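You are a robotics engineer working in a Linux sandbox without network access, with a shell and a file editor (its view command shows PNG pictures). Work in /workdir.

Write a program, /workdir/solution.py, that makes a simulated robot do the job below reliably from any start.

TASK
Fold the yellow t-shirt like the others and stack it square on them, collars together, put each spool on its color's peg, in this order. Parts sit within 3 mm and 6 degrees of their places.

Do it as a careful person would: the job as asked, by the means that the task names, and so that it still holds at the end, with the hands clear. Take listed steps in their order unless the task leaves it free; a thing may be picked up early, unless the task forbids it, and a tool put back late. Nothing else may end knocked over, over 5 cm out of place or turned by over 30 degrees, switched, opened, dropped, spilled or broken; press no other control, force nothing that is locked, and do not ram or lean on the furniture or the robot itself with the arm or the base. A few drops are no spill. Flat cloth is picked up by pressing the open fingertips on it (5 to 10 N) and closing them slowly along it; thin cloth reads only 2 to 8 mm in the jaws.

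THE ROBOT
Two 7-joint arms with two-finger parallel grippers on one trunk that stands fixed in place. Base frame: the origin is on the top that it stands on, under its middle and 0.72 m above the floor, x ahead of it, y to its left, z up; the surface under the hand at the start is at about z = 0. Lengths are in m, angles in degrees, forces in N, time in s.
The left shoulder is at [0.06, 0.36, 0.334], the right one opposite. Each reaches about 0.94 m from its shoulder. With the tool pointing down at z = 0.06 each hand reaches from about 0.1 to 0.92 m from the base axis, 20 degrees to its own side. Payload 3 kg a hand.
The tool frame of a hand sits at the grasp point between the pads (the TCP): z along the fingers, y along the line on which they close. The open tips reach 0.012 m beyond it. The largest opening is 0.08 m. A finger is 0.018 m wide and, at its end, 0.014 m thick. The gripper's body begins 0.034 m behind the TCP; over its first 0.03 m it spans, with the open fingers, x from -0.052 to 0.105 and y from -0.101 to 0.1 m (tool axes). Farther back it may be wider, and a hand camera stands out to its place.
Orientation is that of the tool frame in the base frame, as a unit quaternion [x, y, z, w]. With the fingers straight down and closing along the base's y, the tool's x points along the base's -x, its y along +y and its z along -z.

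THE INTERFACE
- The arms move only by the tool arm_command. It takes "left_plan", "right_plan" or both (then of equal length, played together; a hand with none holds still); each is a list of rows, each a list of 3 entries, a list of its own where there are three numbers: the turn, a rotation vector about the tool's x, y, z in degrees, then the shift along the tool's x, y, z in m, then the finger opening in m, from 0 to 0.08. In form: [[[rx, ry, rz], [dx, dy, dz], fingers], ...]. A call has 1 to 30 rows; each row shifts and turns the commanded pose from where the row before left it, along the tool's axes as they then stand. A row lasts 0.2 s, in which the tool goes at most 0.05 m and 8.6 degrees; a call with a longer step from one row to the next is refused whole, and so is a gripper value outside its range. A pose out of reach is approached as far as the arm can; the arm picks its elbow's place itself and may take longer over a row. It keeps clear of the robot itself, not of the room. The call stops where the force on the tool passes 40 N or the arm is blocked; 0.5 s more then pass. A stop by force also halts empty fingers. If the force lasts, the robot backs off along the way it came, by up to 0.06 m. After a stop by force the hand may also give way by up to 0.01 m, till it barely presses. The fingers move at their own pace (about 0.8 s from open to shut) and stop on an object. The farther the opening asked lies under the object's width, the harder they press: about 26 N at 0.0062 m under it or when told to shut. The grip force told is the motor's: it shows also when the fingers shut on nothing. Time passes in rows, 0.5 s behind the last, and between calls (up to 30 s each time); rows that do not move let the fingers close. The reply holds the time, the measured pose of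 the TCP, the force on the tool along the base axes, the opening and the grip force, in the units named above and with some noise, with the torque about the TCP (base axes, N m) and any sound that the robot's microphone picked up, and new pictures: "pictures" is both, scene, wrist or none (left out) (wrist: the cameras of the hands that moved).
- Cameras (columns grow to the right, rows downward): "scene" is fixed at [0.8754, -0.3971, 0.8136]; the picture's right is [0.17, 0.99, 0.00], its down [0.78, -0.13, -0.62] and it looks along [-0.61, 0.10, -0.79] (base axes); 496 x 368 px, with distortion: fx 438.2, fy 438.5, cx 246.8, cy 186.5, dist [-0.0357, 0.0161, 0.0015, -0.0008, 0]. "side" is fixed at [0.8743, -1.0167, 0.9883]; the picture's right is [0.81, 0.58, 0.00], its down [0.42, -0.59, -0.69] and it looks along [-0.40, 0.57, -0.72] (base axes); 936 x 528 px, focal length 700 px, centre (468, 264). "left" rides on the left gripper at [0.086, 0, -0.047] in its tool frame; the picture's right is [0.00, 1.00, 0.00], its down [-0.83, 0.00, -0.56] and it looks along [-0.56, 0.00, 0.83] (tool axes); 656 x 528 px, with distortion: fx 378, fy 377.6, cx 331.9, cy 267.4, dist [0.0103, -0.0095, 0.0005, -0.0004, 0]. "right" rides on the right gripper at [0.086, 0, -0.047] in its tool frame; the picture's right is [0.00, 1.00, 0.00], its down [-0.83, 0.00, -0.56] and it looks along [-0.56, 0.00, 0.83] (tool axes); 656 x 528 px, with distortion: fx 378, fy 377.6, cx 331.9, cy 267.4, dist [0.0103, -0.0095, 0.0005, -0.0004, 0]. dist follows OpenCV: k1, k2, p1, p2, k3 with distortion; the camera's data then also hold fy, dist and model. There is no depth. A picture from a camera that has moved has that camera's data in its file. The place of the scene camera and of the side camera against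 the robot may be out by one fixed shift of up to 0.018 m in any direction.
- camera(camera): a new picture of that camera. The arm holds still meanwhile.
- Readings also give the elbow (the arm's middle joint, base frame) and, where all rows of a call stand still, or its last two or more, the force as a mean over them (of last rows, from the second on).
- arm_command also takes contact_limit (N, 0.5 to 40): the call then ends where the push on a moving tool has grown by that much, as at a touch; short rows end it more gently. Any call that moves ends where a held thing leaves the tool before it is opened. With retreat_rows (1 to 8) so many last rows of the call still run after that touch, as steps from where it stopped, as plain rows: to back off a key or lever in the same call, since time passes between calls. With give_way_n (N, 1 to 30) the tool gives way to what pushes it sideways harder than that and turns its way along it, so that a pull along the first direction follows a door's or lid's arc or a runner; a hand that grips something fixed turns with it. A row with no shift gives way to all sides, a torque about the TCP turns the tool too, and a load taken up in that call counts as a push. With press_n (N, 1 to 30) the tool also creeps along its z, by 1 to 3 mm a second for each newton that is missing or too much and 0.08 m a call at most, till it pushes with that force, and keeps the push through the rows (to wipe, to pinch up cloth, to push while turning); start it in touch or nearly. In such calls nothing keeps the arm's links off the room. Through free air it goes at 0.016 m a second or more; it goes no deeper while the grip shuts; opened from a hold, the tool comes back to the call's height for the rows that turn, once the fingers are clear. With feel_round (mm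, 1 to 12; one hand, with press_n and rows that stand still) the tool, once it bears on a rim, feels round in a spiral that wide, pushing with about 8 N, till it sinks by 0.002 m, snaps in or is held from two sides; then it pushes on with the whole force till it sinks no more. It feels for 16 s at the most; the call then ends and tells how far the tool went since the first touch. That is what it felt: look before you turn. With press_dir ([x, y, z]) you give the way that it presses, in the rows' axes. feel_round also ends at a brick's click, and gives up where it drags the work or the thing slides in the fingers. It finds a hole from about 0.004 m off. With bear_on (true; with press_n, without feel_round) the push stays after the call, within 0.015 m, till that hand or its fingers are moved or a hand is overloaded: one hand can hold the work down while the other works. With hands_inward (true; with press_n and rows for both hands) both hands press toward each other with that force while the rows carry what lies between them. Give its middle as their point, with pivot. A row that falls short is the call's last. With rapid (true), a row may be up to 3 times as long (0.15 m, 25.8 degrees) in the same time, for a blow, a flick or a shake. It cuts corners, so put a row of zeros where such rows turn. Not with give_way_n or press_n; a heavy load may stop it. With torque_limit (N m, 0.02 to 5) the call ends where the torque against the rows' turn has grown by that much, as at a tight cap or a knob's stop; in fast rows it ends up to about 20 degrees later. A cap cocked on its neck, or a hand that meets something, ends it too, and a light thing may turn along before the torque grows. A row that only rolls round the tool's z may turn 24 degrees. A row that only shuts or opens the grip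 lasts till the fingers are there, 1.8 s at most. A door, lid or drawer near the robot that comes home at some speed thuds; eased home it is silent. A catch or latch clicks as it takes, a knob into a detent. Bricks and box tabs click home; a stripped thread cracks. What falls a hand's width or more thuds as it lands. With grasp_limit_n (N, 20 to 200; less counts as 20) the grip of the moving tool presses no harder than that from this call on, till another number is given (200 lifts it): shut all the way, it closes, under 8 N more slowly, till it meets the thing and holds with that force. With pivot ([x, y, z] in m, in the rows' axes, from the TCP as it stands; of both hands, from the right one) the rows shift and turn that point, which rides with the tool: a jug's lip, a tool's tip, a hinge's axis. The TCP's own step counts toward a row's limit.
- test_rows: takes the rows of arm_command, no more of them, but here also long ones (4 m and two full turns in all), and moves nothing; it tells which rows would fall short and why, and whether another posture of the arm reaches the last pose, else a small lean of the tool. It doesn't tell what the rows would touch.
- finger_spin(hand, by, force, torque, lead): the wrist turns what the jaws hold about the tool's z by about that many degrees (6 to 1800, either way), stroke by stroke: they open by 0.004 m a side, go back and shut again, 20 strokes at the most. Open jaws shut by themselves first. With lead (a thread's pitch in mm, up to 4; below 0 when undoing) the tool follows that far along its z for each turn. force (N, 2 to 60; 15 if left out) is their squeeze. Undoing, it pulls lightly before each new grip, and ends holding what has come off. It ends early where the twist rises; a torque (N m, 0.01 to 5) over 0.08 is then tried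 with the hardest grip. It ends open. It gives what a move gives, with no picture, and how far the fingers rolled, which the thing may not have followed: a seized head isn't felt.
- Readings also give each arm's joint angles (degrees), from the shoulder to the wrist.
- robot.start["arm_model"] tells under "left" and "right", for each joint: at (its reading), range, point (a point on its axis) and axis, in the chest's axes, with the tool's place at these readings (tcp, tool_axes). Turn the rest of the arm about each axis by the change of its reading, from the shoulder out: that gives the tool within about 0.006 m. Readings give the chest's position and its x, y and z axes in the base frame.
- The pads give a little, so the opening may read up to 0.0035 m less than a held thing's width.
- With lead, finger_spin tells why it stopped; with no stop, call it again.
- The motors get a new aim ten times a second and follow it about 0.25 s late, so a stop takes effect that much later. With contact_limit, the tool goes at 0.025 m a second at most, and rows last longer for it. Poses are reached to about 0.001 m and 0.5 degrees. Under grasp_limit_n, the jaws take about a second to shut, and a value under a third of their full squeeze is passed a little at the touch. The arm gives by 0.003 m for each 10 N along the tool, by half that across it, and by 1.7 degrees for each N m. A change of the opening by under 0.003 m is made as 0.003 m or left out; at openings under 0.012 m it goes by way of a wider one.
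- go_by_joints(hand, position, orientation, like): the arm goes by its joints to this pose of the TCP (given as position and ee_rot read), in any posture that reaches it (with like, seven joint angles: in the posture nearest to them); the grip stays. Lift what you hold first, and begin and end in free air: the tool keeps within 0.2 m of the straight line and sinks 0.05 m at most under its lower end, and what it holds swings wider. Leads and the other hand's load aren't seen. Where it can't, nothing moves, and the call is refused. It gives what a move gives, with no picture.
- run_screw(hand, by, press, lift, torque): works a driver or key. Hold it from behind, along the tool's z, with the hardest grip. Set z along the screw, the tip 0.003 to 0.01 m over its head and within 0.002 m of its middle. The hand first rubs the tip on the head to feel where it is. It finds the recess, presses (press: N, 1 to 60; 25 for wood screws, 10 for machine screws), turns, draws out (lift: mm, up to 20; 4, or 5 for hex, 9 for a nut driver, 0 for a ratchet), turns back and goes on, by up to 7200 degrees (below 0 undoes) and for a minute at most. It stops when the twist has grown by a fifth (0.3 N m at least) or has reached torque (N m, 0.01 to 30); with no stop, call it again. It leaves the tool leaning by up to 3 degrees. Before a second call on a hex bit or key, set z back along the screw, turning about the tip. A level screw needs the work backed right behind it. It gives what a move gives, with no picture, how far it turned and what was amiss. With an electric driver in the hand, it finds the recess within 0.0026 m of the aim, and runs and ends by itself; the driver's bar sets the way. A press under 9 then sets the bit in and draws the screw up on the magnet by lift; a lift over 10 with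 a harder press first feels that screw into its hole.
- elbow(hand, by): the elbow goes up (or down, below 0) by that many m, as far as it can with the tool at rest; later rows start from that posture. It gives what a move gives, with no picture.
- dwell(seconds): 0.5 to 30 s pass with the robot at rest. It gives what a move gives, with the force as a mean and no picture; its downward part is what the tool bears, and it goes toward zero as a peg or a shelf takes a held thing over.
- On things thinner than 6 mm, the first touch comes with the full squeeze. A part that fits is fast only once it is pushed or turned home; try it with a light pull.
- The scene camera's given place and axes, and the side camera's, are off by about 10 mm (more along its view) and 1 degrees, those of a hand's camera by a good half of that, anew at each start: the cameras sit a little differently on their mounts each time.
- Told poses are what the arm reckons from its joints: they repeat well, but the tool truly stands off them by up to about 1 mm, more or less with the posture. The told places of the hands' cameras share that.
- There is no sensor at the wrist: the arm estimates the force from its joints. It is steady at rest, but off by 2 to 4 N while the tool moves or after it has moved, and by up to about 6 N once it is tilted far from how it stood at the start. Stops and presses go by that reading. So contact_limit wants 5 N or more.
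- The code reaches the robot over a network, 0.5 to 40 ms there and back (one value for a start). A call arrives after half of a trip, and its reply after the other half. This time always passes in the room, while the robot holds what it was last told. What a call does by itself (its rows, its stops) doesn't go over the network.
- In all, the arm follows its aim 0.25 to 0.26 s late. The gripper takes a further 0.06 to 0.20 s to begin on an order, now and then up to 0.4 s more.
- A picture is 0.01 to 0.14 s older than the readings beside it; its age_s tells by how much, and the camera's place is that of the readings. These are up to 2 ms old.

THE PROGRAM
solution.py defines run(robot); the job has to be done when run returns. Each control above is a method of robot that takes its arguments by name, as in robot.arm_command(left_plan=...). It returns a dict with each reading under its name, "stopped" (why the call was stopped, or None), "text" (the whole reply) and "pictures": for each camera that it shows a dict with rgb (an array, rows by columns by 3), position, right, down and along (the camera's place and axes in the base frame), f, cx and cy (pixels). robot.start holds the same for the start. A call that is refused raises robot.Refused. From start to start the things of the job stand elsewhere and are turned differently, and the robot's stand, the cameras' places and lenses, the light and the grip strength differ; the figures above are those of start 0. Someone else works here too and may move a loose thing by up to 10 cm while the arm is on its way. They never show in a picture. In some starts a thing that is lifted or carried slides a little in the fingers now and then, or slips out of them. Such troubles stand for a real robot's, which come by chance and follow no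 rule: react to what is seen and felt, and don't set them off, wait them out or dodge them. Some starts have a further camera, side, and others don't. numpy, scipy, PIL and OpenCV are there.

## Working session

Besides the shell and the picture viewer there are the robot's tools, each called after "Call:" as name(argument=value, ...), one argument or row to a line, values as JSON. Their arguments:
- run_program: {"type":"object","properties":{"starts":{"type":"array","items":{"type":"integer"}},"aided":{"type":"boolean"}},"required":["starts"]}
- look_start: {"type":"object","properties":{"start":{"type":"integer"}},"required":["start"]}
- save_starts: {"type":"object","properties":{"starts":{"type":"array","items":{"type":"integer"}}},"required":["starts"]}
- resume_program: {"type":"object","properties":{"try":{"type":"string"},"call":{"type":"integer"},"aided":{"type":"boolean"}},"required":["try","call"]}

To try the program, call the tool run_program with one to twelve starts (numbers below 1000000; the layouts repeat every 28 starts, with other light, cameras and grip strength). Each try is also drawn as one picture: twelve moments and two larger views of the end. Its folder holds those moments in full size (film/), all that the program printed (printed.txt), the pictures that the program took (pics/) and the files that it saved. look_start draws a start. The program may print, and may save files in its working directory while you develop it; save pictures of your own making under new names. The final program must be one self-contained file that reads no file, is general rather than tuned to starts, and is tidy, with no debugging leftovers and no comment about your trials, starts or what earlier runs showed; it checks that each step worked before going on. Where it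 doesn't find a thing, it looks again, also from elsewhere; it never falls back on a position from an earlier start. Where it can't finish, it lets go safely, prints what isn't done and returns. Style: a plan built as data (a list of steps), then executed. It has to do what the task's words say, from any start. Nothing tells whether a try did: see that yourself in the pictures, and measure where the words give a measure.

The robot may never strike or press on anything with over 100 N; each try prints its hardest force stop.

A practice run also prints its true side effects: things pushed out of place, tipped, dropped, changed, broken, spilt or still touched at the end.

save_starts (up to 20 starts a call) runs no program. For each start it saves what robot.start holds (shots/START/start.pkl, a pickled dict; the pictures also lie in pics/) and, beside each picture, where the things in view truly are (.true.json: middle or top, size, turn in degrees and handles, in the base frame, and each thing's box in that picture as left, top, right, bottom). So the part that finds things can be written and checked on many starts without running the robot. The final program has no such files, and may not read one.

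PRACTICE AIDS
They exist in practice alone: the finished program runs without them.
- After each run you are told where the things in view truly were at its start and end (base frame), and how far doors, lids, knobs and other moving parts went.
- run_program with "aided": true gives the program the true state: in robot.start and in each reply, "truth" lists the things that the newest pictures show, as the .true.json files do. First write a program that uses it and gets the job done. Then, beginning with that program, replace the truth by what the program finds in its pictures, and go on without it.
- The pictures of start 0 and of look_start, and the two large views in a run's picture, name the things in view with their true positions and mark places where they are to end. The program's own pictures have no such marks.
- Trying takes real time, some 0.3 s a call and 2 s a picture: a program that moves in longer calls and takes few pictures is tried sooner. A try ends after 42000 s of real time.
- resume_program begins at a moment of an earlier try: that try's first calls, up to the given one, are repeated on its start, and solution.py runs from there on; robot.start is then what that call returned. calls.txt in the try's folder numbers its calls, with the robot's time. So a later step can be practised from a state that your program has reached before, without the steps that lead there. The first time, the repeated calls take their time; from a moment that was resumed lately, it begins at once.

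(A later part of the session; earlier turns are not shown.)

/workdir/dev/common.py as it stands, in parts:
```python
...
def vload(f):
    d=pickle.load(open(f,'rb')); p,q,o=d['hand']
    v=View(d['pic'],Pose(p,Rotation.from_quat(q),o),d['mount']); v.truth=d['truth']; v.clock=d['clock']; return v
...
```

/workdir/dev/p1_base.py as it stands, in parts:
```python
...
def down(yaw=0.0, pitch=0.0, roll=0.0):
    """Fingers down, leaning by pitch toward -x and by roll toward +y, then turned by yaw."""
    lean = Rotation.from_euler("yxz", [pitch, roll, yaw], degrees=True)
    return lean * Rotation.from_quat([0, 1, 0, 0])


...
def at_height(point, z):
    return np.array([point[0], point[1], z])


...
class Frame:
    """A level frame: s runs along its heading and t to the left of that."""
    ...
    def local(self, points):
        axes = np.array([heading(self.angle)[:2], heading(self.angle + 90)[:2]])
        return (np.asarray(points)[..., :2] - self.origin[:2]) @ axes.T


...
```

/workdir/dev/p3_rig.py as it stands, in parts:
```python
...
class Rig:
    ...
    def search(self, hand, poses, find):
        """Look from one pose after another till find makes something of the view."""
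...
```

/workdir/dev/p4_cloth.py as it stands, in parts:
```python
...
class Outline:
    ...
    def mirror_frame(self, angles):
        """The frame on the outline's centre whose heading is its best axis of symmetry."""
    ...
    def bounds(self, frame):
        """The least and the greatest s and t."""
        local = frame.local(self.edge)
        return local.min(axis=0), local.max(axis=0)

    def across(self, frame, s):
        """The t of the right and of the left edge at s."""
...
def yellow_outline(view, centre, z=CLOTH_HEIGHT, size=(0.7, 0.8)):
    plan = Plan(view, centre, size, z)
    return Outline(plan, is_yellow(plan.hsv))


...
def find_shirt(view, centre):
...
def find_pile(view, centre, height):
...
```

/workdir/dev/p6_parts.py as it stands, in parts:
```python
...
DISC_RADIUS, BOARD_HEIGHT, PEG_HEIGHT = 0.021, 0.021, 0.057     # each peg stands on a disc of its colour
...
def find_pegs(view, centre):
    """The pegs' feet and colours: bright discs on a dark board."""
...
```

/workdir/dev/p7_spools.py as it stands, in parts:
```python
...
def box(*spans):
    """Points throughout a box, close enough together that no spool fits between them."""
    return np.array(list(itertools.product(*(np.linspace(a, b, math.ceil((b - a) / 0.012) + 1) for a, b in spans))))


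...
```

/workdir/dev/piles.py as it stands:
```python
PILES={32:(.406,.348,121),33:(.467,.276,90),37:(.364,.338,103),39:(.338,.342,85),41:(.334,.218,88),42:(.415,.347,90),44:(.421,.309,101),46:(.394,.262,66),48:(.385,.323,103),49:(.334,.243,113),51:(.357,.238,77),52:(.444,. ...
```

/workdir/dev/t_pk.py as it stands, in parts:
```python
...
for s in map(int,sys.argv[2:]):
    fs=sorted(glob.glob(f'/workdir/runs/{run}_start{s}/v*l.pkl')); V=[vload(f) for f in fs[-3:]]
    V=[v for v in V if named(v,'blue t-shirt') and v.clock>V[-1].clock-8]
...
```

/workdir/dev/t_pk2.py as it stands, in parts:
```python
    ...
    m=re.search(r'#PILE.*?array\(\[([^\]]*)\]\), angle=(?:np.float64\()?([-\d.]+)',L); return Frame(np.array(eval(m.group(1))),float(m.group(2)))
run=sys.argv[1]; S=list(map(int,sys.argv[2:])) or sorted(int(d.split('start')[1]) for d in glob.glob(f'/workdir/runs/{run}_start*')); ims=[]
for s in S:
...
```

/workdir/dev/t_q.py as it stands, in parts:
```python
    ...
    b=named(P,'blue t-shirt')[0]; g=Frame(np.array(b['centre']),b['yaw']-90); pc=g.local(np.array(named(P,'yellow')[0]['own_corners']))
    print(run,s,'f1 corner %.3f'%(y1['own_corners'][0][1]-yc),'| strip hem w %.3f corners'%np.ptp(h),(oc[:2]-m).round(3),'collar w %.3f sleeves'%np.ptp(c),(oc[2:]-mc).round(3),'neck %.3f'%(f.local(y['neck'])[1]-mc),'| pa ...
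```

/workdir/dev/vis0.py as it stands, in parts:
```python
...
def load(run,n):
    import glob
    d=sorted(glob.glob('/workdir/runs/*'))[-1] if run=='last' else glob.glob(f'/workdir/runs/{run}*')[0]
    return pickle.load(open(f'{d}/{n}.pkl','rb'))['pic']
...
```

View /workdir/pics/a.png

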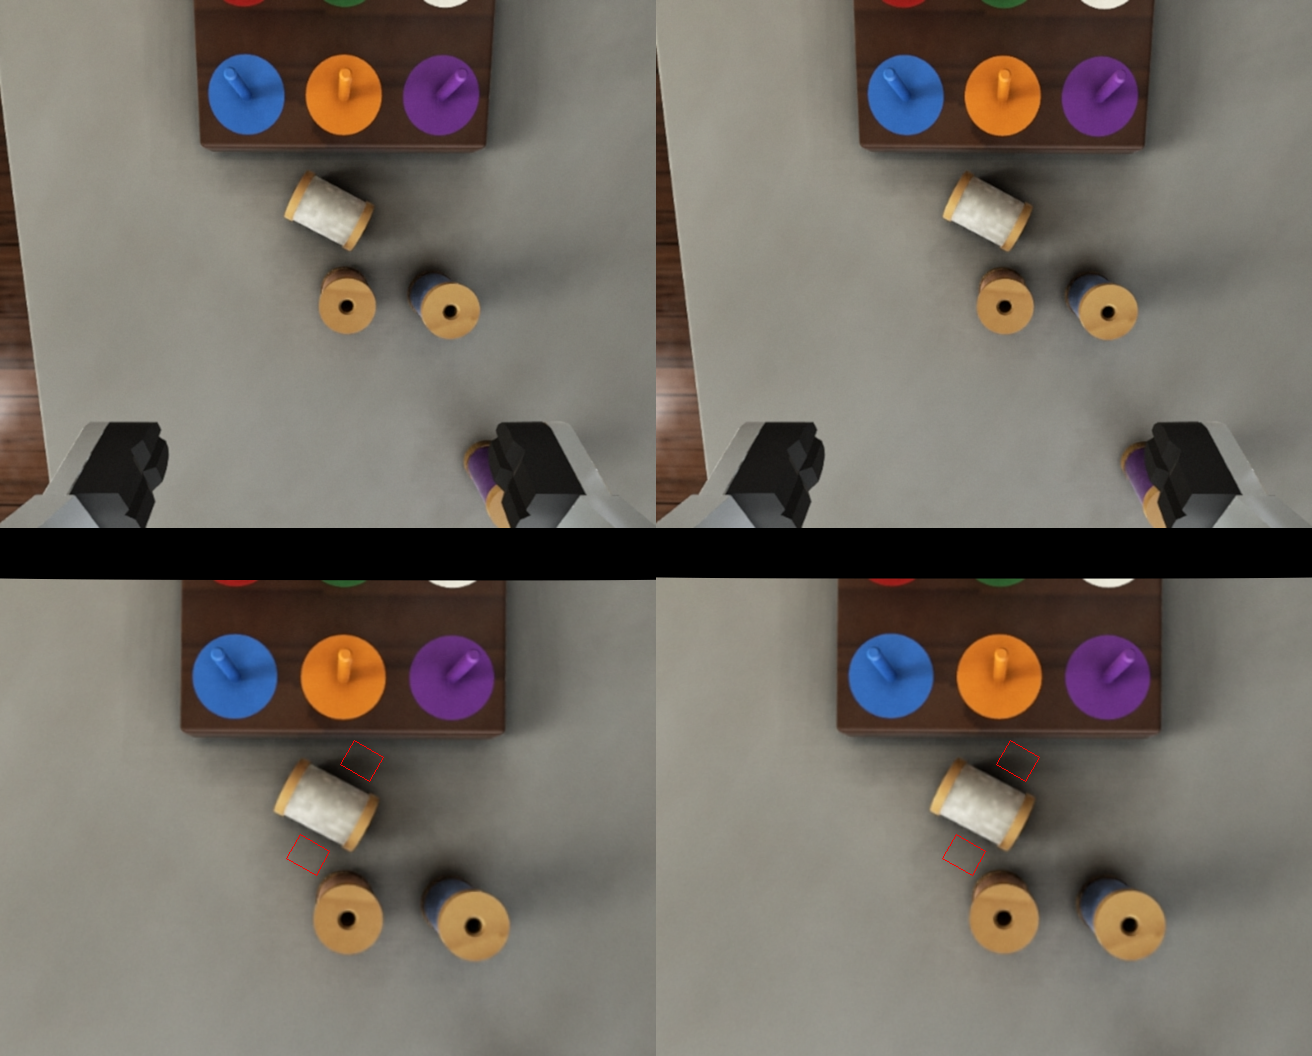

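```bash
cd /workdir/dev; cat > t_a2.py <<'E'
from common import *
d='/workdir/runs/021_start37/'
v=vload(d+'v036r.pkl')
pegs=find_pegs(v,np.array([.3,-.44,0]))
pos=np.array([0.3758,-0.4452,0.0292]);R=Rotation.from_quat([0.853,0.494,0.147,-0.087])
for p in pegs: print(p.foot.round(3), 'peg top in tool frame', R.inv().apply(at_height(p.foot,PEG_HEIGHT)-pos).round(4))
E
python t_a2.py; cd ..; grep -H "passed its limit" runs/0{13,17,19,21}_start*/log.txt | grep "t=" | cut -c1-250; grep -h "stops so far" runs/021*/log.txt | sort | uniq -c
```

```text
[ 0.312 -0.492  0.021] peg top in tool frame [-0.0586 -0.0323 -0.0504]
[ 0.312 -0.438  0.021] peg top in tool frame [-0.0142 -0.0589 -0.0344]
[ 0.313 -0.383  0.021] peg top in tool frame [ 0.0302 -0.0856 -0.0184]
runs/013_start11/log.txt:t=42.1 v10 {'press_n': 7.0} stopped in row 5 (left hand): the force on the tool passed its limit at 50 N (the readings are from after the stop); the commanded pose is now the measured one | l [0.2728 0.1728 0.0157] F=[0.  0.1
runs/017_start13/log.txt:t=154.6 v20 {'press_n': 7.0} stopped in row 3 (right hand): the force on the tool passed its limit at 51 N (the readings are from after the stop); the commanded pose is now the measured one | l [ 0.3702 -0.0314  0.0196] F=[0.
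runs/017_start18/log.txt:t=165.0 v23 {} stopped in row 5 (right hand): the force on the tool passed its limit at 58 N (the readings are from after the stop) (hand on the other arm); the commanded pose is now the measured one | l [ 0.3823 -0.0762  0.0
runs/017_start18/log.txt:t=180.9 v24 {} stopped in row 5 (left hand): the force on the tool passed its limit at 59 N (the readings are from after the stop) (hand on the other arm); the commanded pose is now the measured one | l [ 0.3794 -0.0728  0.09
runs/017_start3/log.txt:t=374.6 v54 {'contact_limit': 10} stopped in row 1 (right hand): the force on the tool passed its limit at 40 N (the readings are from after the stop); the commanded pose is now the measured one | r [ 0.3669 -0.4041  0.0207] F
runs/017_start3/log.txt:t=413.2 v59 {'contact_limit': 10} stopped in row 1 (right hand): the force on the tool passed its limit at 40 N (the readings are from after the stop); the commanded pose is now the measured one | r [ 0.3661 -0.4038  0.021 ] F
runs/017_start3/log.txt:t=449.1 v64 {} stopped in row 3 (right hand): the force on the tool passed its limit at 117 N (the readings are from after the stop); the commanded pose is now the measured one | r [ 0.3662 -0.4043  0.0641] F=[-1.9  0.9  3. ] 
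runs/019_start7/log.txt:t=199.9 v27 {'contact_limit': 6} stopped in row 2 (right hand): the force on the tool passed its limit at 47 N (the readings are from after the stop); the commanded pose is now the measured one | r [ 0.2465 -0.384   0.0581] F=
runs/019_start7/log.txt:t=317.0 v37 {'contact_limit': 6} stopped in row 2 (right hand): the force on the tool passed its limit at 48 N (the readings are from after the stop); the commanded pose is now the measured one | r [ 0.2459 -0.4381  0.0583] F=
runs/021_start37/log.txt:t=77.2 v16 {'press_n': 7.0} stopped in row 4 (left hand): the force on the tool passed its limit at 49 N (the readings | l [0.2805 0.1647 0.0156] F=[-1.7  1.3 11. ] gap=0.0166 g=0 r [0.5641 0.1007 0.0151] F=[-1.4 -0.4  3.1] g
runs/021_start37/log.txt:t=267.5 v37 {'contact_limit': 10} stopped in row 2 (right hand): the force on the tool passed its limit at 173 N (the readin | r [ 0.3758 -0.4452  0.0292] F=[-1.1  1.7  0.7] gap=0.0400 g=0
runs/021_start52/log.txt:t=78.7 v16 {'press_n': 7.0} stopped in row 5 (left hand): the force on the tool passed its limit at 57 N (the readings | l [0.2729 0.1753 0.0162] F=[0.5 1.1 0.6] gap=0.0115 g=0 r [0.5643 0.094  0.0151] F=[ 0.3  1.  -0.2] gap=
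      2 stops so far: 1, the hardest at 49 N
      1 stops so far: 1, the hardest at 57 N
      1 stops so far: 2, the hardest at 173 N
```

```bash
cd /workdir/dev; cat piles.py | cut -c1-900; cat > t_a3.py <<'E'
from common import *
import re
from piles import PILES
rows=[]
for d in sorted(glob.glob('/workdir/runs/0[12][0-9]_start*')):
    if not os.path.exists(d+'/log.txt'): continue
    s=int(d.split('start')[1]); L=[l for l in open(d+'/log.txt') if l.startswith('t=') and "'press_n': 7.0" in l]
    if not L or float(L[0].split()[0][2:])>90: continue
    key=[k for k in PILES if k%28==s%28]
    if not key: continue
    x,y,a=PILES[key[0]]; f=Frame(np.array([x,y,0]),a-90)
    first=[l for l in L if float(l.split()[0][2:])<float(L[0].split()[0][2:])+9]
    m=[re.search(r'l \[([^\]]*)\] F=\[([^\]]*)\]',l) for l in first]
    if not all(m): continue
    p=np.array(m[0].group(1).split(),float)
    pts=p+down(0,12).apply(box((-.024,-.024),(-.1,.1),(-.034,-.034)))
    off=(np.abs(f.local(pts))-[.1145,.0945]).max(axis=1).min()
    rows.append((round(off,3),d[-11:],p.round(4).tolist(),[float(k.group(2).split()[2]) for k in m],'SPIKE' if any('passed' in l for l in first) else ''))
for r in sorted(rows): print(*r)
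E
python t_a3.py
```

```text
PILES={32:(.406,.348,121),33:(.467,.276,90),37:(.364,.338,103),39:(.338,.342,85),41:(.334,.218,88),42:(.415,.347,90),44:(.421,.309,101),46:(.394,.262,66),48:(.385,.323,103),49:(.334,.243,113),51:(.357,.238,77),52:(.444,.344,78)}
-0.054 011_start13 [0.2771, 0.0781, 0.0152] [12.5, 13.1] 
-0.053 013_start13 [0.275, 0.0771, 0.0153] [6.2, 7.6] 
-0.052 010_start13 [0.2811, 0.0767, 0.0153] [4.7, 8.8] 
-0.052 017_start13 [0.2788, 0.0762, 0.0156] [6.2, 7.1] 
-0.051 021_start41 [0.2715, 0.0755, 0.0155] [12.2, 0.4] 
-0.044 /013_start9 [0.2782, 0.1735, 0.0158] [5.0, 23.1] 
-0.043 /017_start9 [0.2771, 0.1717, 0.0157] [5.1, 5.9] 
-0.042 /011_start9 [0.2744, 0.1722, 0.0158] [14.4, 4.0] 
-0.042 021_start37 [0.2795, 0.172, 0.0153] [5.0, 11.0] SPIKE
-0.037 010_start11 [0.2771, 0.1871, 0.0167] [1.3, 27.1] 
-0.037 013_start11 [0.2722, 0.1876, 0.0157] [3.9, 7.9] SPIKE
-0.036 011_start11 [0.2743, 0.1866, 0.0164] [1.3, 0.9] 
-0.033 017_start11 [0.2787, 0.1828, 0.0156] [10.4, 1.7] 
-0.032 021_start39 [0.2792, 0.1821, 0.0159] [1.7, 18.1, 1.2] 
-0.031 019_start21 [0.2743, 0.0617, 0.0162] [8.3, 7.0] 
-0.03 019_start23 [0.2738, 0.0844, 0.0153] [11.9, 2.3] 
-0.03 021_start49 [0.2738, 0.0608, 0.0164] [8.0, 11.2] 
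-0.029 021_start51 [0.2728, 0.0833, 0.0162] [5.0, 6.1] 
-0.028 021_start48 [0.2788, 0.1657, 0.0161] [2.2, 3.1, 15.0, 1.1] 
-0.007 021_start42 [0.2771, 0.1833, 0.0159] [5.3, 33.8] 
-0.0 /011_start4 [0.28, 0.1846, 0.0156] [6.7, 9.9] 
0.0 021_start44 [0.2785, 0.1829, 0.0162] [1.8, 19.5, 1.8] 
0.001 /013_start4 [0.2805, 0.1822, 0.0155] [9.8, 1.8] 
0.001 021_start32 [0.2798, 0.1822, 0.0152] [19.6, 1.1] 
0.003 /017_start4 [0.2775, 0.183, 0.0163] [2.1, 2.7, 5.4, 3.1] 
0.009 /010_start4 [0.2694, 0.1855, 0.0157] [4.8, 9.4] 
0.009 021_start52 [0.2726, 0.1888, 0.0154] [4.1, 3.8, 4.2, 0.8, 0.6] SPIKE
0.011 021_start46 [0.2786, 0.0846, 0.0161] [7.2, 7.2, 4.1] 
0.012 013_start18 [0.2761, 0.0847, 0.0163] [4.3, 8.1] 
0.012 017_start18 [0.2786, 0.0828, 0.0159] [5.8, 4.2] 
0.014 011_start18 [0.2793, 0.0811, 0.0156] [6.6, 4.3] 
0.043 /017_start5 [0.2794, 0.1841, 0.0155] [7.0, 6.5] 
0.044 /011_start5 [0.2779, 0.1836, 0.0155] [5.6, 6.4] 
0.044 021_start33 [0.278, 0.1831, 0.0158] [3.9, 29.0, 7.6] 
0.045 /013_start5 [0.2766, 0.1847, 0.0154] [5.0, 10.5] 
```

```bash
cd /workdir/dev; python t_pk2.py 021; grep -h "#PILE" ../runs/021_start*/log.txt | uniq | cut -c1-220 | head -14
```

```text
32 s 0.014 0.021 t -0.017 0.010 w [0.21, 0.204, 0.184] ['54', '54', '62', '66', '62', '66', '61', '62', '51', '62', '51', '53']
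33 s 0.021 0.015 t 0.003 0.002 w [0.187, 0.183, 0.168] ['76', '73', '76', '71', '73', '71', '73', '71', '71', '71']
37 s 0.011 0.009 t 0.005 -0.005 w [0.178, 0.173, 0.161] ['96', '70', '70', '70', '70', '67', '67', '67', '67', '64', '67']
39 s 0.005 0.001 t -0.003 0.020 w [0.209, 0.195, 0.171] ['63', '65', '61', '65', '52', '61', '52', '61', '52', '61']
41 s 0.008 0.002 t -0.012 -0.006 w [0.192, 0.183, 0.162] ['56', '62', '56', '62', '54', '61', '54', '59', '53', '58']
42 s 0.022 0.023 t 0.008 0.019 w [0.184, 0.201, 0.182] ['55', '56', '74', '71', '55', '71', '53', '71', '53', '71', '55']
44 s 0.008 0.009 t -0.004 -0.008 w [0.185, 0.175, 0.166] ['59', '62', '59', '62', '56', '62', '56', '62', '56', '59']
46 s 0.045 0.026 t -0.003 0.014 w [0.136, 0.206, 0.185] ['63', '70', '63', '70', '59', '67', '59', '67', '59', '67']
48 s 0.022 0.020 t -0.015 0.001 w [0.202, 0.194, 0.171] ['63', '71', '63', '71', '63', '69', '63', '69', '63', '69']
49 s 0.018 0.019 t -0.007 0.003 w [0.169, 0.189, 0.156] ['69', '65', '68', '65', '67', '63', '64', '51', '62', '46']
51 s 0.008 0.005 t -0.011 0.003 w [0.202, 0.188, 0.163] ['66', '66', '66', '66', '66', '63', '63', '63', '63', '63']
52 s 0.015 0.012 t -0.013 0.015 w [0.216, 0.204, 0.175] ['74', '67', '70', '67', '70', '64', '70', '64', '70', '64']
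#PILE Pile(frame=Frame(origin=array([0.4064599, 0.3485656, 0.       ]), angle=np.float64(31.0)), length=np.float64(0.21664291744249214), width=np.float64(0.17902300713939462), height=np.float64(0.038))
#PILE Pile(frame=Frame(origin=array([0.46699825, 0.27609414, 0.        ]), angle=np.float64(1.0)), length=np.float64(0.21743816482274358), width=np.float64(0.17912980909092963), height=np.float64(0.034))
#PILE Pile(frame=Frame(origin=array([0.36539781, 0.33811747, 0.        ]), angle=np.float64(13.5)), length=np.float64(0.21832399965781174), width=np.float64(0.18035532600128198), height=np.float64(0.036000000000000004))
#PILE Pile(frame=Frame(origin=array([0.33956629, 0.341138  , 0.        ]), angle=np.float64(-4.5)), length=np.float64(0.21972341526346867), width=np.float64(0.18048813922715384), height=np.float64(0.036000000000000004))
#PILE Pile(frame=Frame(origin=array([0.33458664, 0.21781772, 0.        ]), angle=np.float64(-1.0)), length=np.float64(0.21933820630266393), width=np.float64(0.17924691540775936), height=np.float64(0.034))
#PILE Pile(frame=Frame(origin=array([0.4156785 , 0.34708915, 0.        ]), angle=np.float64(1.0)), length=np.float64(0.22145500800980644), width=np.float64(0.18290231858787045), height=np.float64(0.03))
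#PILE Pile(frame=Frame(origin=array([0.42225639, 0.30869298, 0.        ]), angle=np.float64(12.0)), length=np.float64(0.21746024768262587), width=np.float64(0.17895365267278085), height=np.float64(0.036000000000000004))
#PILE Pile(frame=Frame(origin=array([0.40101681, 0.25912515, 0.        ]), angle=np.float64(-21.0)), length=np.float64(0.22641723579560974), width=np.float64(0.18650161157012485), height=np.float64(0.022))
#PILE Pile(frame=Frame(origin=array([0.38613144, 0.32190947, 0.        ]), angle=np.float64(14.0)), length=np.float64(0.22218989688557128), width=np.float64(0.18315179480219565), height=np.float64(0.032))
#PILE Pile(frame=Frame(origin=array([0.33526587, 0.24228456, 0.        ]), angle=np.float64(24.5)), length=np.float64(0.21978843583120594), width=np.float64(0.18164847682166785), height=np.float64(0.032))
#PILE Pile(frame=Frame(origin=array([0.35743354, 0.23561433, 0.        ]), angle=np.float64(-11.5)), length=np.float64(0.21926993596571837), width=np.float64(0.1807254081616969), height=np.float64(0.036000000000000004))
#PILE Pile(frame=Frame(origin=array([0.44549487, 0.34466914, 0.        ]), angle=np.float64(-10.5)), length=np.float64(0.21977446999795264), width=np.float64(0.18118546974876765), height=np.float64(0.032))
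```

View /workdir/pics/a.png

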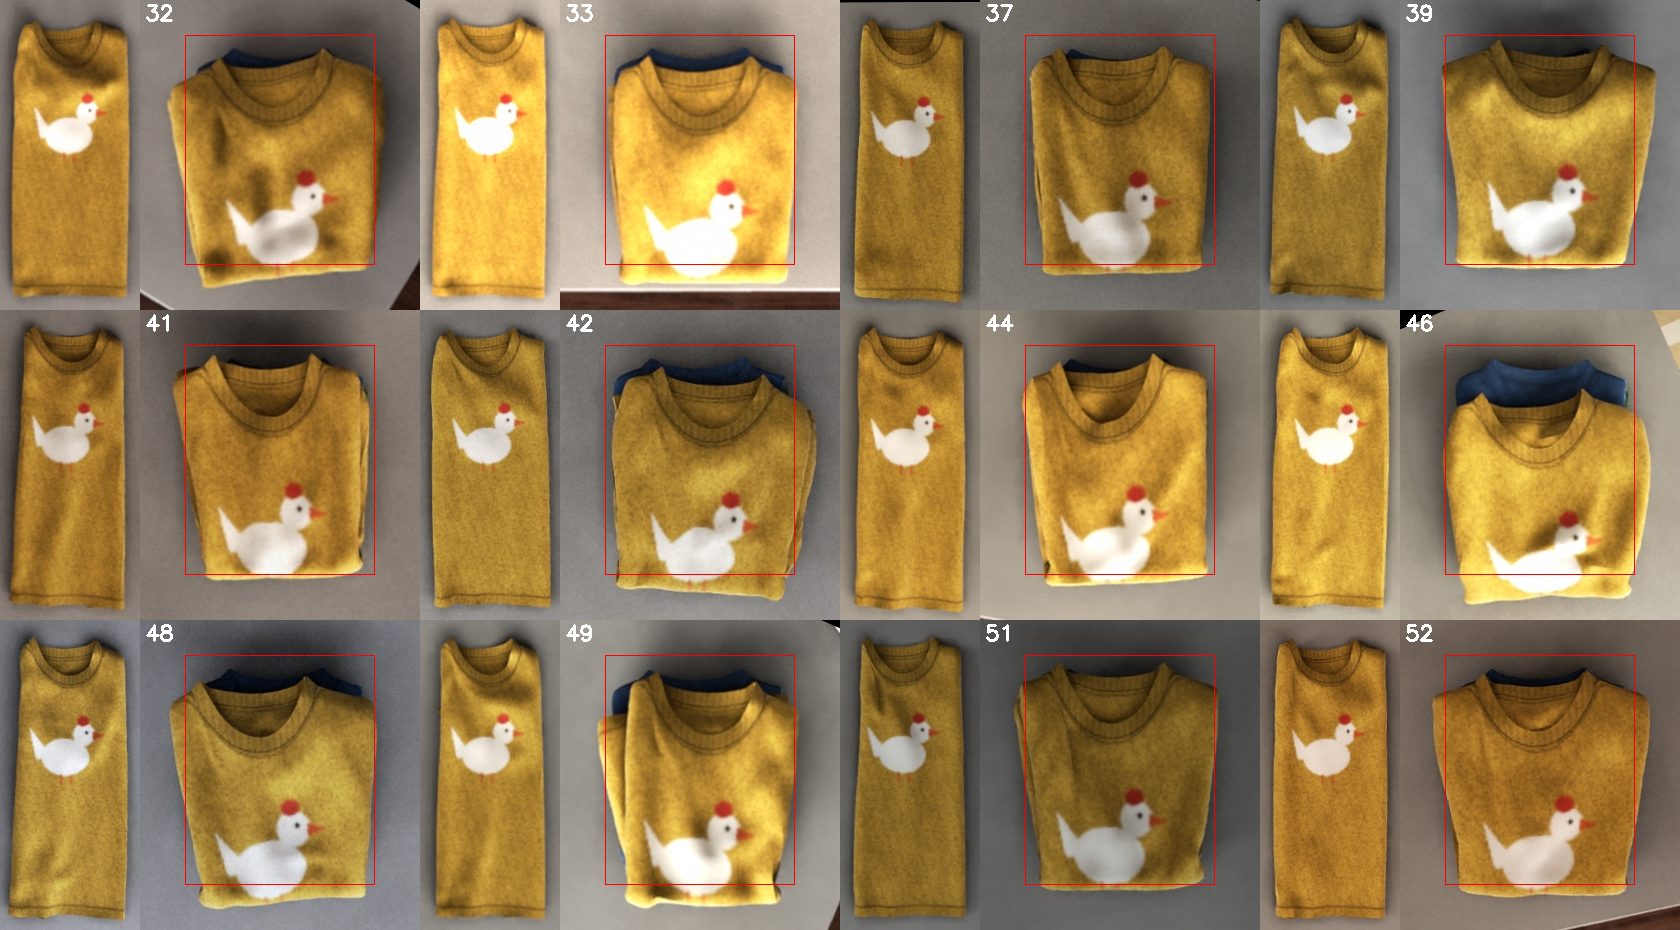

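```bash
cd /workdir/dev; cat t_pk.py | head -30; cat > t_b1.py <<'E'
# strip widths vs packet widths over all runs
from common import *
import re
from piles import PILES
def packet_view(V):
    k=max(i for i,v in enumerate(V) if v.position[2]>.48 and i<len(V)-1 and yellow_outline(v,np.array([.365,-.05,0])).area>.06)
    return k
out=[]
for run in sys.argv[1:]:
  for d in sorted(glob.glob(f'/workdir/runs/{run}_start*'),key=lambda d:int(d.split('start')[1])):
    s=int(d.split('start')[1]); V=[vload(f) for f in sorted(glob.glob(d+'/v*l.pkl'))]
    C=np.array([.365,-.08,0])
    try:
        hi=[i for i,v in enumerate(V) if v.position[2]>.48]
        k=hi[-1]; st=yellow_outline(V[k],C); f1=yellow_outline(V[hi[-2]],C)
        sh=find_shirt(V[hi[-3]],C)
        fr=sh.frame
        e1=[f1.across(fr,x)[1] for x in(.06,.12,.22,.40)]
        e2=[st.across(fr,x) for x in(.06,.12,.17,.22,.30,.40)]
        o=yellow_outline(V[k+1],np.array([*V[k+1].position[:2],0]),.05,(.5,.5)); pf=o.mirror_frame(np.arange(-45,45,.5)); lo,hi_=o.bounds(pf)
        w=[np.ptp(o.across(pf,lo[0]+x)) for x in(.05,.08,.12,.17,.2)]
        mm=lambda a:' '.join('%3d'%round(1000*x) for x in a)
        print(run,'%2d'%s,'fold1',mm(e1),'| strip',mm([b-a for a,b in e2]),'| L',mm([e2[0][1],e2[3][1],e2[5][1]]),'R',mm([e2[0][0],e2[3][0],e2[5][0]]),'| packet',mm(w),'len',mm([hi_[0]-lo[0]]),'| flare',mm([w[0]-(e2[0][1]-e2[0][0])]))
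    except Exception as e: print(run,s,'ERR',repr(e)[:60])
E
python t_b1.py 017 019 021
```

```text
from common import *
run=sys.argv[1]; ims=[]
for s in map(int,sys.argv[2:]):
    fs=sorted(glob.glob(f'/workdir/runs/{run}_start{s}/v*l.pkl')); V=[vload(f) for f in fs[-3:]]
    V=[v for v in V if named(v,'blue t-shirt') and v.clock>V[-1].clock-8]
    v=V[0]; b=named(v,'blue t-shirt')[0]; y=named(v,'yellow')[0]; f=Frame(np.array(b['centre']),b['yaw']-90)
    ss,tt=np.mgrid[-150:150:.8,-140:140:.8]*.001
    im=v.sample(f.point(ss[...,None],tt[...,None],0.058))[0].copy()
    P=lambda s_,t_:(int((t_+.14)/.0008),int((s_+.15)/.0008))
    cv2.rectangle(im,P(-.1145,-.0945),P(.1145,.0945),(255,0,0),1)
    cv2.putText(im,str(s),(5,20),0,.7,(255,255,255),2); ims.append(im)
    if s==int(sys.argv[2]): print(y)
    print(s,'mid',f.local(y['centre']).round(3),y['top_z'],f.local(np.array(y['own_corners'])).round(3).tolist(), y.get('neck') and f.local(y['neck']).round(3))
while len(ims)%4: ims.append(0*ims[0])
cv2.imwrite('../pics/a.png',np.vstack([np.hstack(ims[i:i+4]) for i in range(0,len(ims),4)])[...,::-1])
017  0 fold1  73  74  77  78 | strip 170 172 174 177 181 177 | L 141 140 131 R -29 -37 -46 | packet 205 197 187 179 170 len 227 | flare  35
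017  1 fold1  77  77  76  74 | strip 182 187 184 186 186 180 | L 142 142 140 R -40 -44 -40 | packet 208 212 202 187 178 len 234 | flare  26
017  2 fold1  73  74  75  74 | strip 177 181 182 185 187 182 | L 142 145 145 R -35 -40 -37 | packet 198 207 200 188 175 len 228 | flare  21
017  3 fold1  71  71  73  74 | strip 167 171 173 175 177 179 | L 145 143 134 R -22 -32 -45 | packet 197 195 190 180 168 len 228 | flare  30
017  4 fold1  78  80  80  81 | strip 177 183 183 184 181 178 | L 142 141 133 R -36 -44 -45 | packet 212 210 198 181 173 len 229 | flare  35
017  5 fold1  71  70  69  66 | strip 170 172 173 172 172 170 | L 139 142 141 R -31 -30 -29 | packet 202 196 188 171 164 len 233 | flare  32
017  8 fold1  79  79  78  77 | strip 183 187 187 191 195 192 | L 142 134 121 R -41 -57 -71 | packet 213 209 197 182 179 len 227 | flare  30
017  9 fold1  76  78  80  80 | strip 165 170 173 175 172 156 | L 147 149 144 R -18 -26 -12 | packet 190 206 197 180 167 len 234 | flare  25
017 11 fold1  73  74  73  71 | strip 178 178 180 182 183 178 | L 139 141 141 R -39 -41 -37 | packet 212 210 195 182 175 len 235 | flare  34
017 13 fold1 231 226 204 158 | strip 156 180 177 177 172 159 | L 218 204 162 R  63  27   2 | packet 207 203 193 178 167 len 235 | flare  51
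017 18 ERR NotSeen('no shirt lies spread out with its collar toward the
017 25 fold1  74  75  75  75 | strip 174 181 183 185 185 185 | L 142 147 149 R -32 -38 -36 | packet 213 211 200 187 181 len 231 | flare  39
019  6 fold1  65  67  69  71 | strip 161 166 165 170 173 170 | L 135 141 141 R -26 -29 -30 | packet 182 184 182 172 162 len 234 | flare  21
019  7 fold1  66  67  68  68 | strip 152 167 162 166 170 175 | L 138 140 138 R -14 -26 -37 | packet 183 202 194 177 164 len 236 | flare  31
019 10 fold1  63  66  69  71 | strip 157 165 162 167 172 170 | L 136 140 140 R -21 -27 -30 | packet 183 186 179 168 164 len 232 | flare  26
019 12 fold1  62  62  63  66 | strip 145 167 152 158 164 170 | L 136 139 141 R  -9 -19 -29 | packet 198 203 193 173 162 len 241 | flare  53
019 15 fold1  63  64  66  68 | strip 151 168 157 165 169 174 | L 139 142 137 R -12 -23 -37 | packet 190 195 186 174 163 len 238 | flare  39
019 17 fold1  70  69  70  69 | strip 157 167 165 169 171 157 | L 140 145 142 R -17 -24 -15 | packet 187 191 191 182 169 len 237 | flare  29
019 19 fold1  65  66  68  70 | strip 151 169 160 165 170 177 | L 141 146 144 R -10 -19 -33 | packet 188 190 185 168 158 len 235 | flare  37
019 21 ERR NotSeen('a garment is partly out of view')
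019 22 fold1  69  69  68  70 | strip 159 166 166 168 170 168 | L 138 142 144 R -21 -26 -24 | packet 199 201 187 173 165 len 232 | flare  40
019 23 fold1  72  72  73  72 | strip 157 170 165 170 173 173 | L 145 151 145 R -12 -19 -28 | packet 200 206 196 177 170 len 239 | flare  43
019 26 fold1  65  66  67  73 | strip 146 167 153 157 164 168 | L 139 141 141 R  -7 -16 -27 | packet 200 197 189 172 160 len 233 | flare  54
019 27 fold1  65  66  68  70 | strip 154 165 164 168 171 172 | L 142 149 152 R -12 -19 -20 | packet 196 196 184 170 163 len 228 | flare  42
021 32 fold1  73  74  74  72 | strip 175 182 183 186 186 182 | L 140 144 140 R -36 -42 -42 | packet 219 215 202 192 181 len 234 | flare  44
021 33 fold1  69  70  72  72 | strip 168 171 171 173 178 178 | L 141 143 141 R -27 -30 -37 | packet 191 188 184 174 165 len 227 | flare  23
021 37 fold1  69  69  70  70 | strip 164 165 165 170 173 172 | L 140 141 138 R -24 -29 -34 | packet 181 180 176 169 162 len 231 | flare  17
021 39 fold1  74  76  76  72 | strip 170 174 176 178 178 180 | L 143 144 141 R -27 -34 -39 | packet 214 209 195 179 172 len 229 | flare  44
021 41 fold1  63  66  69  72 | strip 159 164 166 170 177 180 | L 141 143 142 R -18 -27 -38 | packet 194 190 184 170 163 len 231 | flare  35
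021 42 fold1  72  74  75  76 | strip 176 183 183 187 187 185 | L 141 149 152 R -35 -38 -33 | packet 203 207 197 187 172 len 225 | flare  27
021 44 fold1  71  72  74  71 | strip 168 169 169 171 172 170 | L 142 145 141 R -26 -26 -29 | packet 188 182 178 171 166 len 231 | flare  20
021 46 fold1  76  77  78  77 | strip 174 179 180 183 182 181 | L 144 145 139 R -30 -38 -42 | packet 204 210 199 180 166 len 215 | flare  30
021 48 fold1  67  67  68  74 | strip 164 168 170 176 179 181 | L 141 145 142 R -23 -31 -39 | packet 206 202 190 176 167 len 228 | flare  42
021 49 fold1  62  63  66  69 | strip 156 164 162 167 172 172 | L 141 146 148 R -15 -21 -24 | packet 202 198 186 167 154 len 237 | flare  46
021 51 fold1  62  64  66  70 | strip 159 161 165 168 174 177 | L 137 140 142 R -22 -28 -36 | packet 206 200 188 172 161 len 231 | flare  47
021 52 fold1  74  76  76  76 | strip 176 180 180 183 182 177 | L 148 150 146 R -28 -33 -31 | packet 221 216 200 184 173 len 229 | flare  45
```

```bash
cd /workdir; ls runs/021_start52/film | head -20; for s in 52 37 39 44 32 33 51; do echo $s $(awk '/#STEP lay/{f=1} /#STEP have/{f=0} f' runs/021_start$s/log.txt | grep -o "^t=[0-9.]*" | tr '\n' ' '); ls runs/021_start$s/film | tr '\n' ' '; echo; done; cat dev/e14.py | head -60; ls runs | tail -40 | tr '\n' ' '
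```

```text
00_0s.png
01_19s.png
02_37s.png
03_63s.png
04_85s.png
05_104s.png
06_129s.png
07_159s.png
08_190s.png
09_236s.png
10_278s.png
11_328s.png
52 t=133.7 t=136.8 t=138.5 t=140.0 t=142.5 t=148.6 t=149.5 t=152.1 t=155.8 t=159.3 t=162.6 t=164.8
00_0s.png 01_19s.png 02_37s.png 03_63s.png 04_85s.png 05_104s.png 06_129s.png 07_159s.png 08_190s.png 09_236s.png 10_278s.png 11_328s.png 
37 t=127.8 t=131.7 t=132.6 t=134.1 t=136.1 t=137.8 t=138.7 t=141.4 t=144.8 t=148.1 t=151.2 t=153.7
00_0s.png 01_27s.png 02_45s.png 03_73s.png 04_103s.png 05_132s.png 06_158s.png 07_197s.png 08_245s.png 09_315s.png 10_369s.png 11_449s.png 
39 t=127.7 t=131.1 t=132.0 t=133.5 t=135.8 t=142.0 t=142.9 t=146.0 t=150.2 t=153.6 t=156.7 t=158.8
00_0s.png 01_21s.png 02_44s.png 03_64s.png 04_83s.png 05_101s.png 06_131s.png 07_159s.png 08_186s.png 09_234s.png 10_290s.png 11_345s.png 
44 t=132.6 t=137.4 t=138.3 t=139.8 t=143.3 t=144.8 t=145.7 t=148.3 t=151.5 t=155.0 t=158.2 t=160.5
00_0s.png 01_22s.png 02_46s.png 03_66s.png 04_85s.png 05_104s.png 06_137s.png 07_165s.png 08_195s.png 09_241s.png 10_302s.png 11_351s.png 
32 t=132.2 t=135.2 t=137.1 t=138.6 t=141.2 t=142.7 t=143.8 t=144.7 t=145.5 t=147.0 t=149.7 t=151.7 t=152.6 t=155.1 t=158.6 t=162.1 t=165.2 t=168.3
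00_0s.png 01_21s.png 02_46s.png 03_67s.png 04_98s.png 05_121s.png 06_152s.png 07_182s.png 08_227s.png 09_279s.png 10_356s.png 11_420s.png 
33 t=131.8 t=135.6 t=136.6 t=138.1 t=141.2 t=142.8 t=143.7 t=146.3 t=149.5 t=152.8 t=155.6 t=157.6
00_0s.png 01_22s.png 02_45s.png 03_66s.png 04_85s.png 05_102s.png 06_136s.png 07_162s.png 08_194s.png 09_229s.png 10_285s.png 11_332s.png 
51 t=133.8 t=135.3 t=136.3 t=137.8 t=141.6 t=147.7 t=148.6 t=151.2 t=154.8 t=158.2 t=161.2 t=163.4
00_0s.png 01_20s.png 02_43s.png 03_66s.png 04_97s.png 05_121s.png 06_158s.png 07_188s.png 08_247s.png 09_295s.png 10_364s.png 11_425s.png 
MOUNT = [-0.00316, 0.00356, 0.01093, 0.00171, 0.00097, 0.0001]
K = dict(half=0.0, taper=0.004, inset=0.045, lean0=30, lean1=30, peel=0.10, drag=0.0, backs=(20, 35, 50, 0), deep=0.016, roll=-3)
def report(job, tag):
    rig, pile = job.rig, job.pile
    rig.attempt({"right": [REST["right"]]})
    for dy, roll in ((0, 0), (1, 30), (-1, -30)):
        rig.attempt({"left": [aimed_at(at_height(pile.frame.origin, .06), 0.3, down(0, 28, roll))]})
        rig.look("left")
    y = [t for t in rig.reply.get("truth") or rig.robot.camera(camera="left")["truth"] if "yellow" in t["name"]][0]
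    print(tag, y["top_z"], pile.frame.local(y["centre"]).round(3), pile.frame.local(np.array(y["corners"])).round(3).tolist(), pile.frame.local(y["neck"]).round(3))
def setup(robot):
    job = Job(Rig(robot)); rig = job.rig
    rig.asked = dict.fromkeys(HANDS, 0.0); rig.mounts["left"] = np.array(MOUNT)
    job.pile = Pile(Frame(np.array([0.459, 0.333, 0]), -2.0), 0.22, 0.178, 0.042)
    return job
def retreat(job):
    job.rig.attempt({hand: [tip_at(job.pile.frame.point(0.03, side * 0.18, 0.22), down(-45 * side, 0))] for hand, side in SIDES.items()})
def pat(job, s):
    rig, pile = job.rig, job.pile
    rot = down(pile.frame.angle, 0)
    for opening in (0.07, 0.02):
      for t in ((-0.02, 0.02) if opening > .05 else (0,)):
        rig.move({"left": [tip_at(pile.frame.point(s, t, 0.12), rot, opening), tip_at(pile.frame.point(s, t, 0.09), rot)]})
        print("pat", rig.attempt({"left": [tip_at(pile.frame.point(s, t, 0.045), rot)]}, contact_limit=6) is not None, rig.pose("left").position[2] - TIP)
        rig.move({"left": [Pose(), Pose(), tip_at(pile.frame.point(s, t, 0.12), rot)]})
def run(robot):
    job = setup(robot); rig, pile = job.rig, job.pile
    spread, hang = {"left": 0.044, "right": -0.046}, 0.222
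    paths = laying_paths(job, spread, hang, 20, 30, 0)
    rig.move({hand: path[1:] for hand, path in paths.items()}, step=0.025)
    on = heading(pile.frame.angle)
    rig.move({hand: [Pose(opening=0.03), rig.shifted(hand, 0.045 * on - 0.004 * UP), rig.shifted(hand, 0.055 * on + 0.08 * UP)] for hand in HANDS}, step=0.015)
    retreat(job); report(job, "sweep")
    pat(job, 0.105); report(job, "pat")
017_start1 017_start11 017_start13 017_start18 017_start2 017_start25 017_start3 017_start4 017_start5 017_start8 017_start9 018_start12 018_start22 018_start6 018_start7 019_start10 019_start12 019_start15 019_start17 019_start19 019_start21 019_start22 019_start23 019_start26 019_start27 019_start6 019_start7 020_start6 021_start32 021_start33 021_start37 021_start39 021_start41 021_start42 021_start44 021_start46 021_start48 021_start49 021_start51 021_start52 
```

```bash
cd /workdir/dev
cat > mkstates.py <<'E'
from common import *
import re
from piles import PILES
out={}
for s in map(int,sys.argv[2:]):
    d=f'/workdir/runs/{sys.argv[1]}_start{s}'; fs=sorted(glob.glob(d+'/v*l.pkl')); V=[vload(f) for f in fs]
    hi=[i for i,v in enumerate(V) if v.position[2]>.48]; sh=find_shirt(V[hi[-3]],np.array([.365,-.08,0])); k=hi[-1]
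    calls=[l.split() for l in open(d+'/calls.txt') if l[0].isdigit()]
    n=[c for c in calls if abs(float(c[1])-V[k].clock)<.06]
    p=find_pile(V[10] if 0 else [v for v in V if .36<v.position[2]<.40 and v.position[1]>.1 and v.clock<70][-1],np.array([*PILES[s][:2],0]),.036)
    print(s,n,p)
    out[round(V[k].clock,1)]=dict(start=s,mount=pickle.load(open(fs[k],'rb'))['mount'].round(5).tolist(),shirt=[sh.frame.origin.round(4).tolist(),float(sh.frame.angle)]+[round(float(x),4) for x in(sh.length,sh.half_width,sh.sleeve_s,sh.sleeve_reach)],pile=[p.frame.origin.round(4).tolist(),float(p.frame.angle),round(float(p.length),4),round(float(p.width),4)])
open('states.py','w').write('STATES = '+repr(out)+'\n')
E
python mkstates.py 021 52 39 49 46 32 51; cat states.py | cut -c1-600; head -5 ../runs/021_start52/calls.txt
```

```text
52 [['84', '129.6', 's', 'dwell'], ['85', '129.6', 's', 'camera']] Pile(frame=Frame(origin=array([0.44548304, 0.34419954, 0.        ]), angle=np.float64(-10.5)), length=np.float64(0.2172612536063483), width=np.float64(0.17903672440814755), height=0.036)
39 [['82', '123.7', 's', 'dwell'], ['83', '123.7', 's', 'camera']] Pile(frame=Frame(origin=array([0.33968793, 0.34109414, 0.        ]), angle=np.float64(-4.5)), length=np.float64(0.21948803797628516), width=np.float64(0.18048813922715393), height=0.036)
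49 [['81', '126.3', 's', 'dwell'], ['82', '126.3', 's', 'camera']] Pile(frame=Frame(origin=array([0.33551082, 0.24175346, 0.        ]), angle=np.float64(24.5)), length=np.float64(0.21713912680414044), width=np.float64(0.17957501060838668), height=0.036)
46 [['82', '114.5', 's', 'dwell'], ['83', '114.5', 's', 'camera']] Pile(frame=Frame(origin=array([0.40112134, 0.25764409, 0.        ]), angle=np.float64(-21.0)), length=np.float64(0.21765664400758966), width=np.float64(0.1791082892634151), height=0.036)
32 [['81', '129.0', 's', 'dwell'], ['82', '129.0', 's', 'camera']] Pile(frame=Frame(origin=array([0.40654427, 0.3487692 , 0.        ]), angle=np.float64(31.0)), length=np.float64(0.21781270618943488), width=np.float64(0.18005677176165866), height=0.036)
51 [['81', '129.8', 's', 'dwell'], ['82', '129.8', 's', 'camera']] Pile(frame=Frame(origin=array([0.35719304, 0.23565186, 0.        ]), angle=np.float64(-11.5)), length=np.float64(0.21985112480150482), width=np.float64(0.1807084931942317), height=0.036)
STATES = {129.6: {'start': 52, 'mount': [-0.00073, 0.00179, -0.00157, -0.00791, -0.00226, -0.00638], 'shirt': [[0.1382, -0.0545, 0.0], 0.25, 0.4503, 0.1655, 0.1119, 0.259], 'pile': [[0.4455, 0.3442, 0.0], -10.5, 0.2173, 0.179]}, 123.7: {'start': 39, 'mount': [0.00116, -0.00096, -0.00833, 0.0094, 0.00181, 0.00602], 'shirt': [[0.1388, -0.055, 0.0], -0.25, 0.4479, 0.1645, 0.1151, 0.2575], 'pile': [[0.3397, 0.3411, 0.0], -4.5, 0.2195, 0.1805]}, 126.3: {'start': 49, 'mount': [0.00336, 0.00721, -0.0016, 0.00049, 0.00382, 0.00813], 'shirt': [[0.1402, -0.157, 0.0], 0.25, 0.4481, 0.165, 0.1109, 0.2575]
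1 1.2 s arm_command
2 3.1 s arm_command
3 4.1 s dwell
4 4.1 s camera
5 7.7 s arm_command
```

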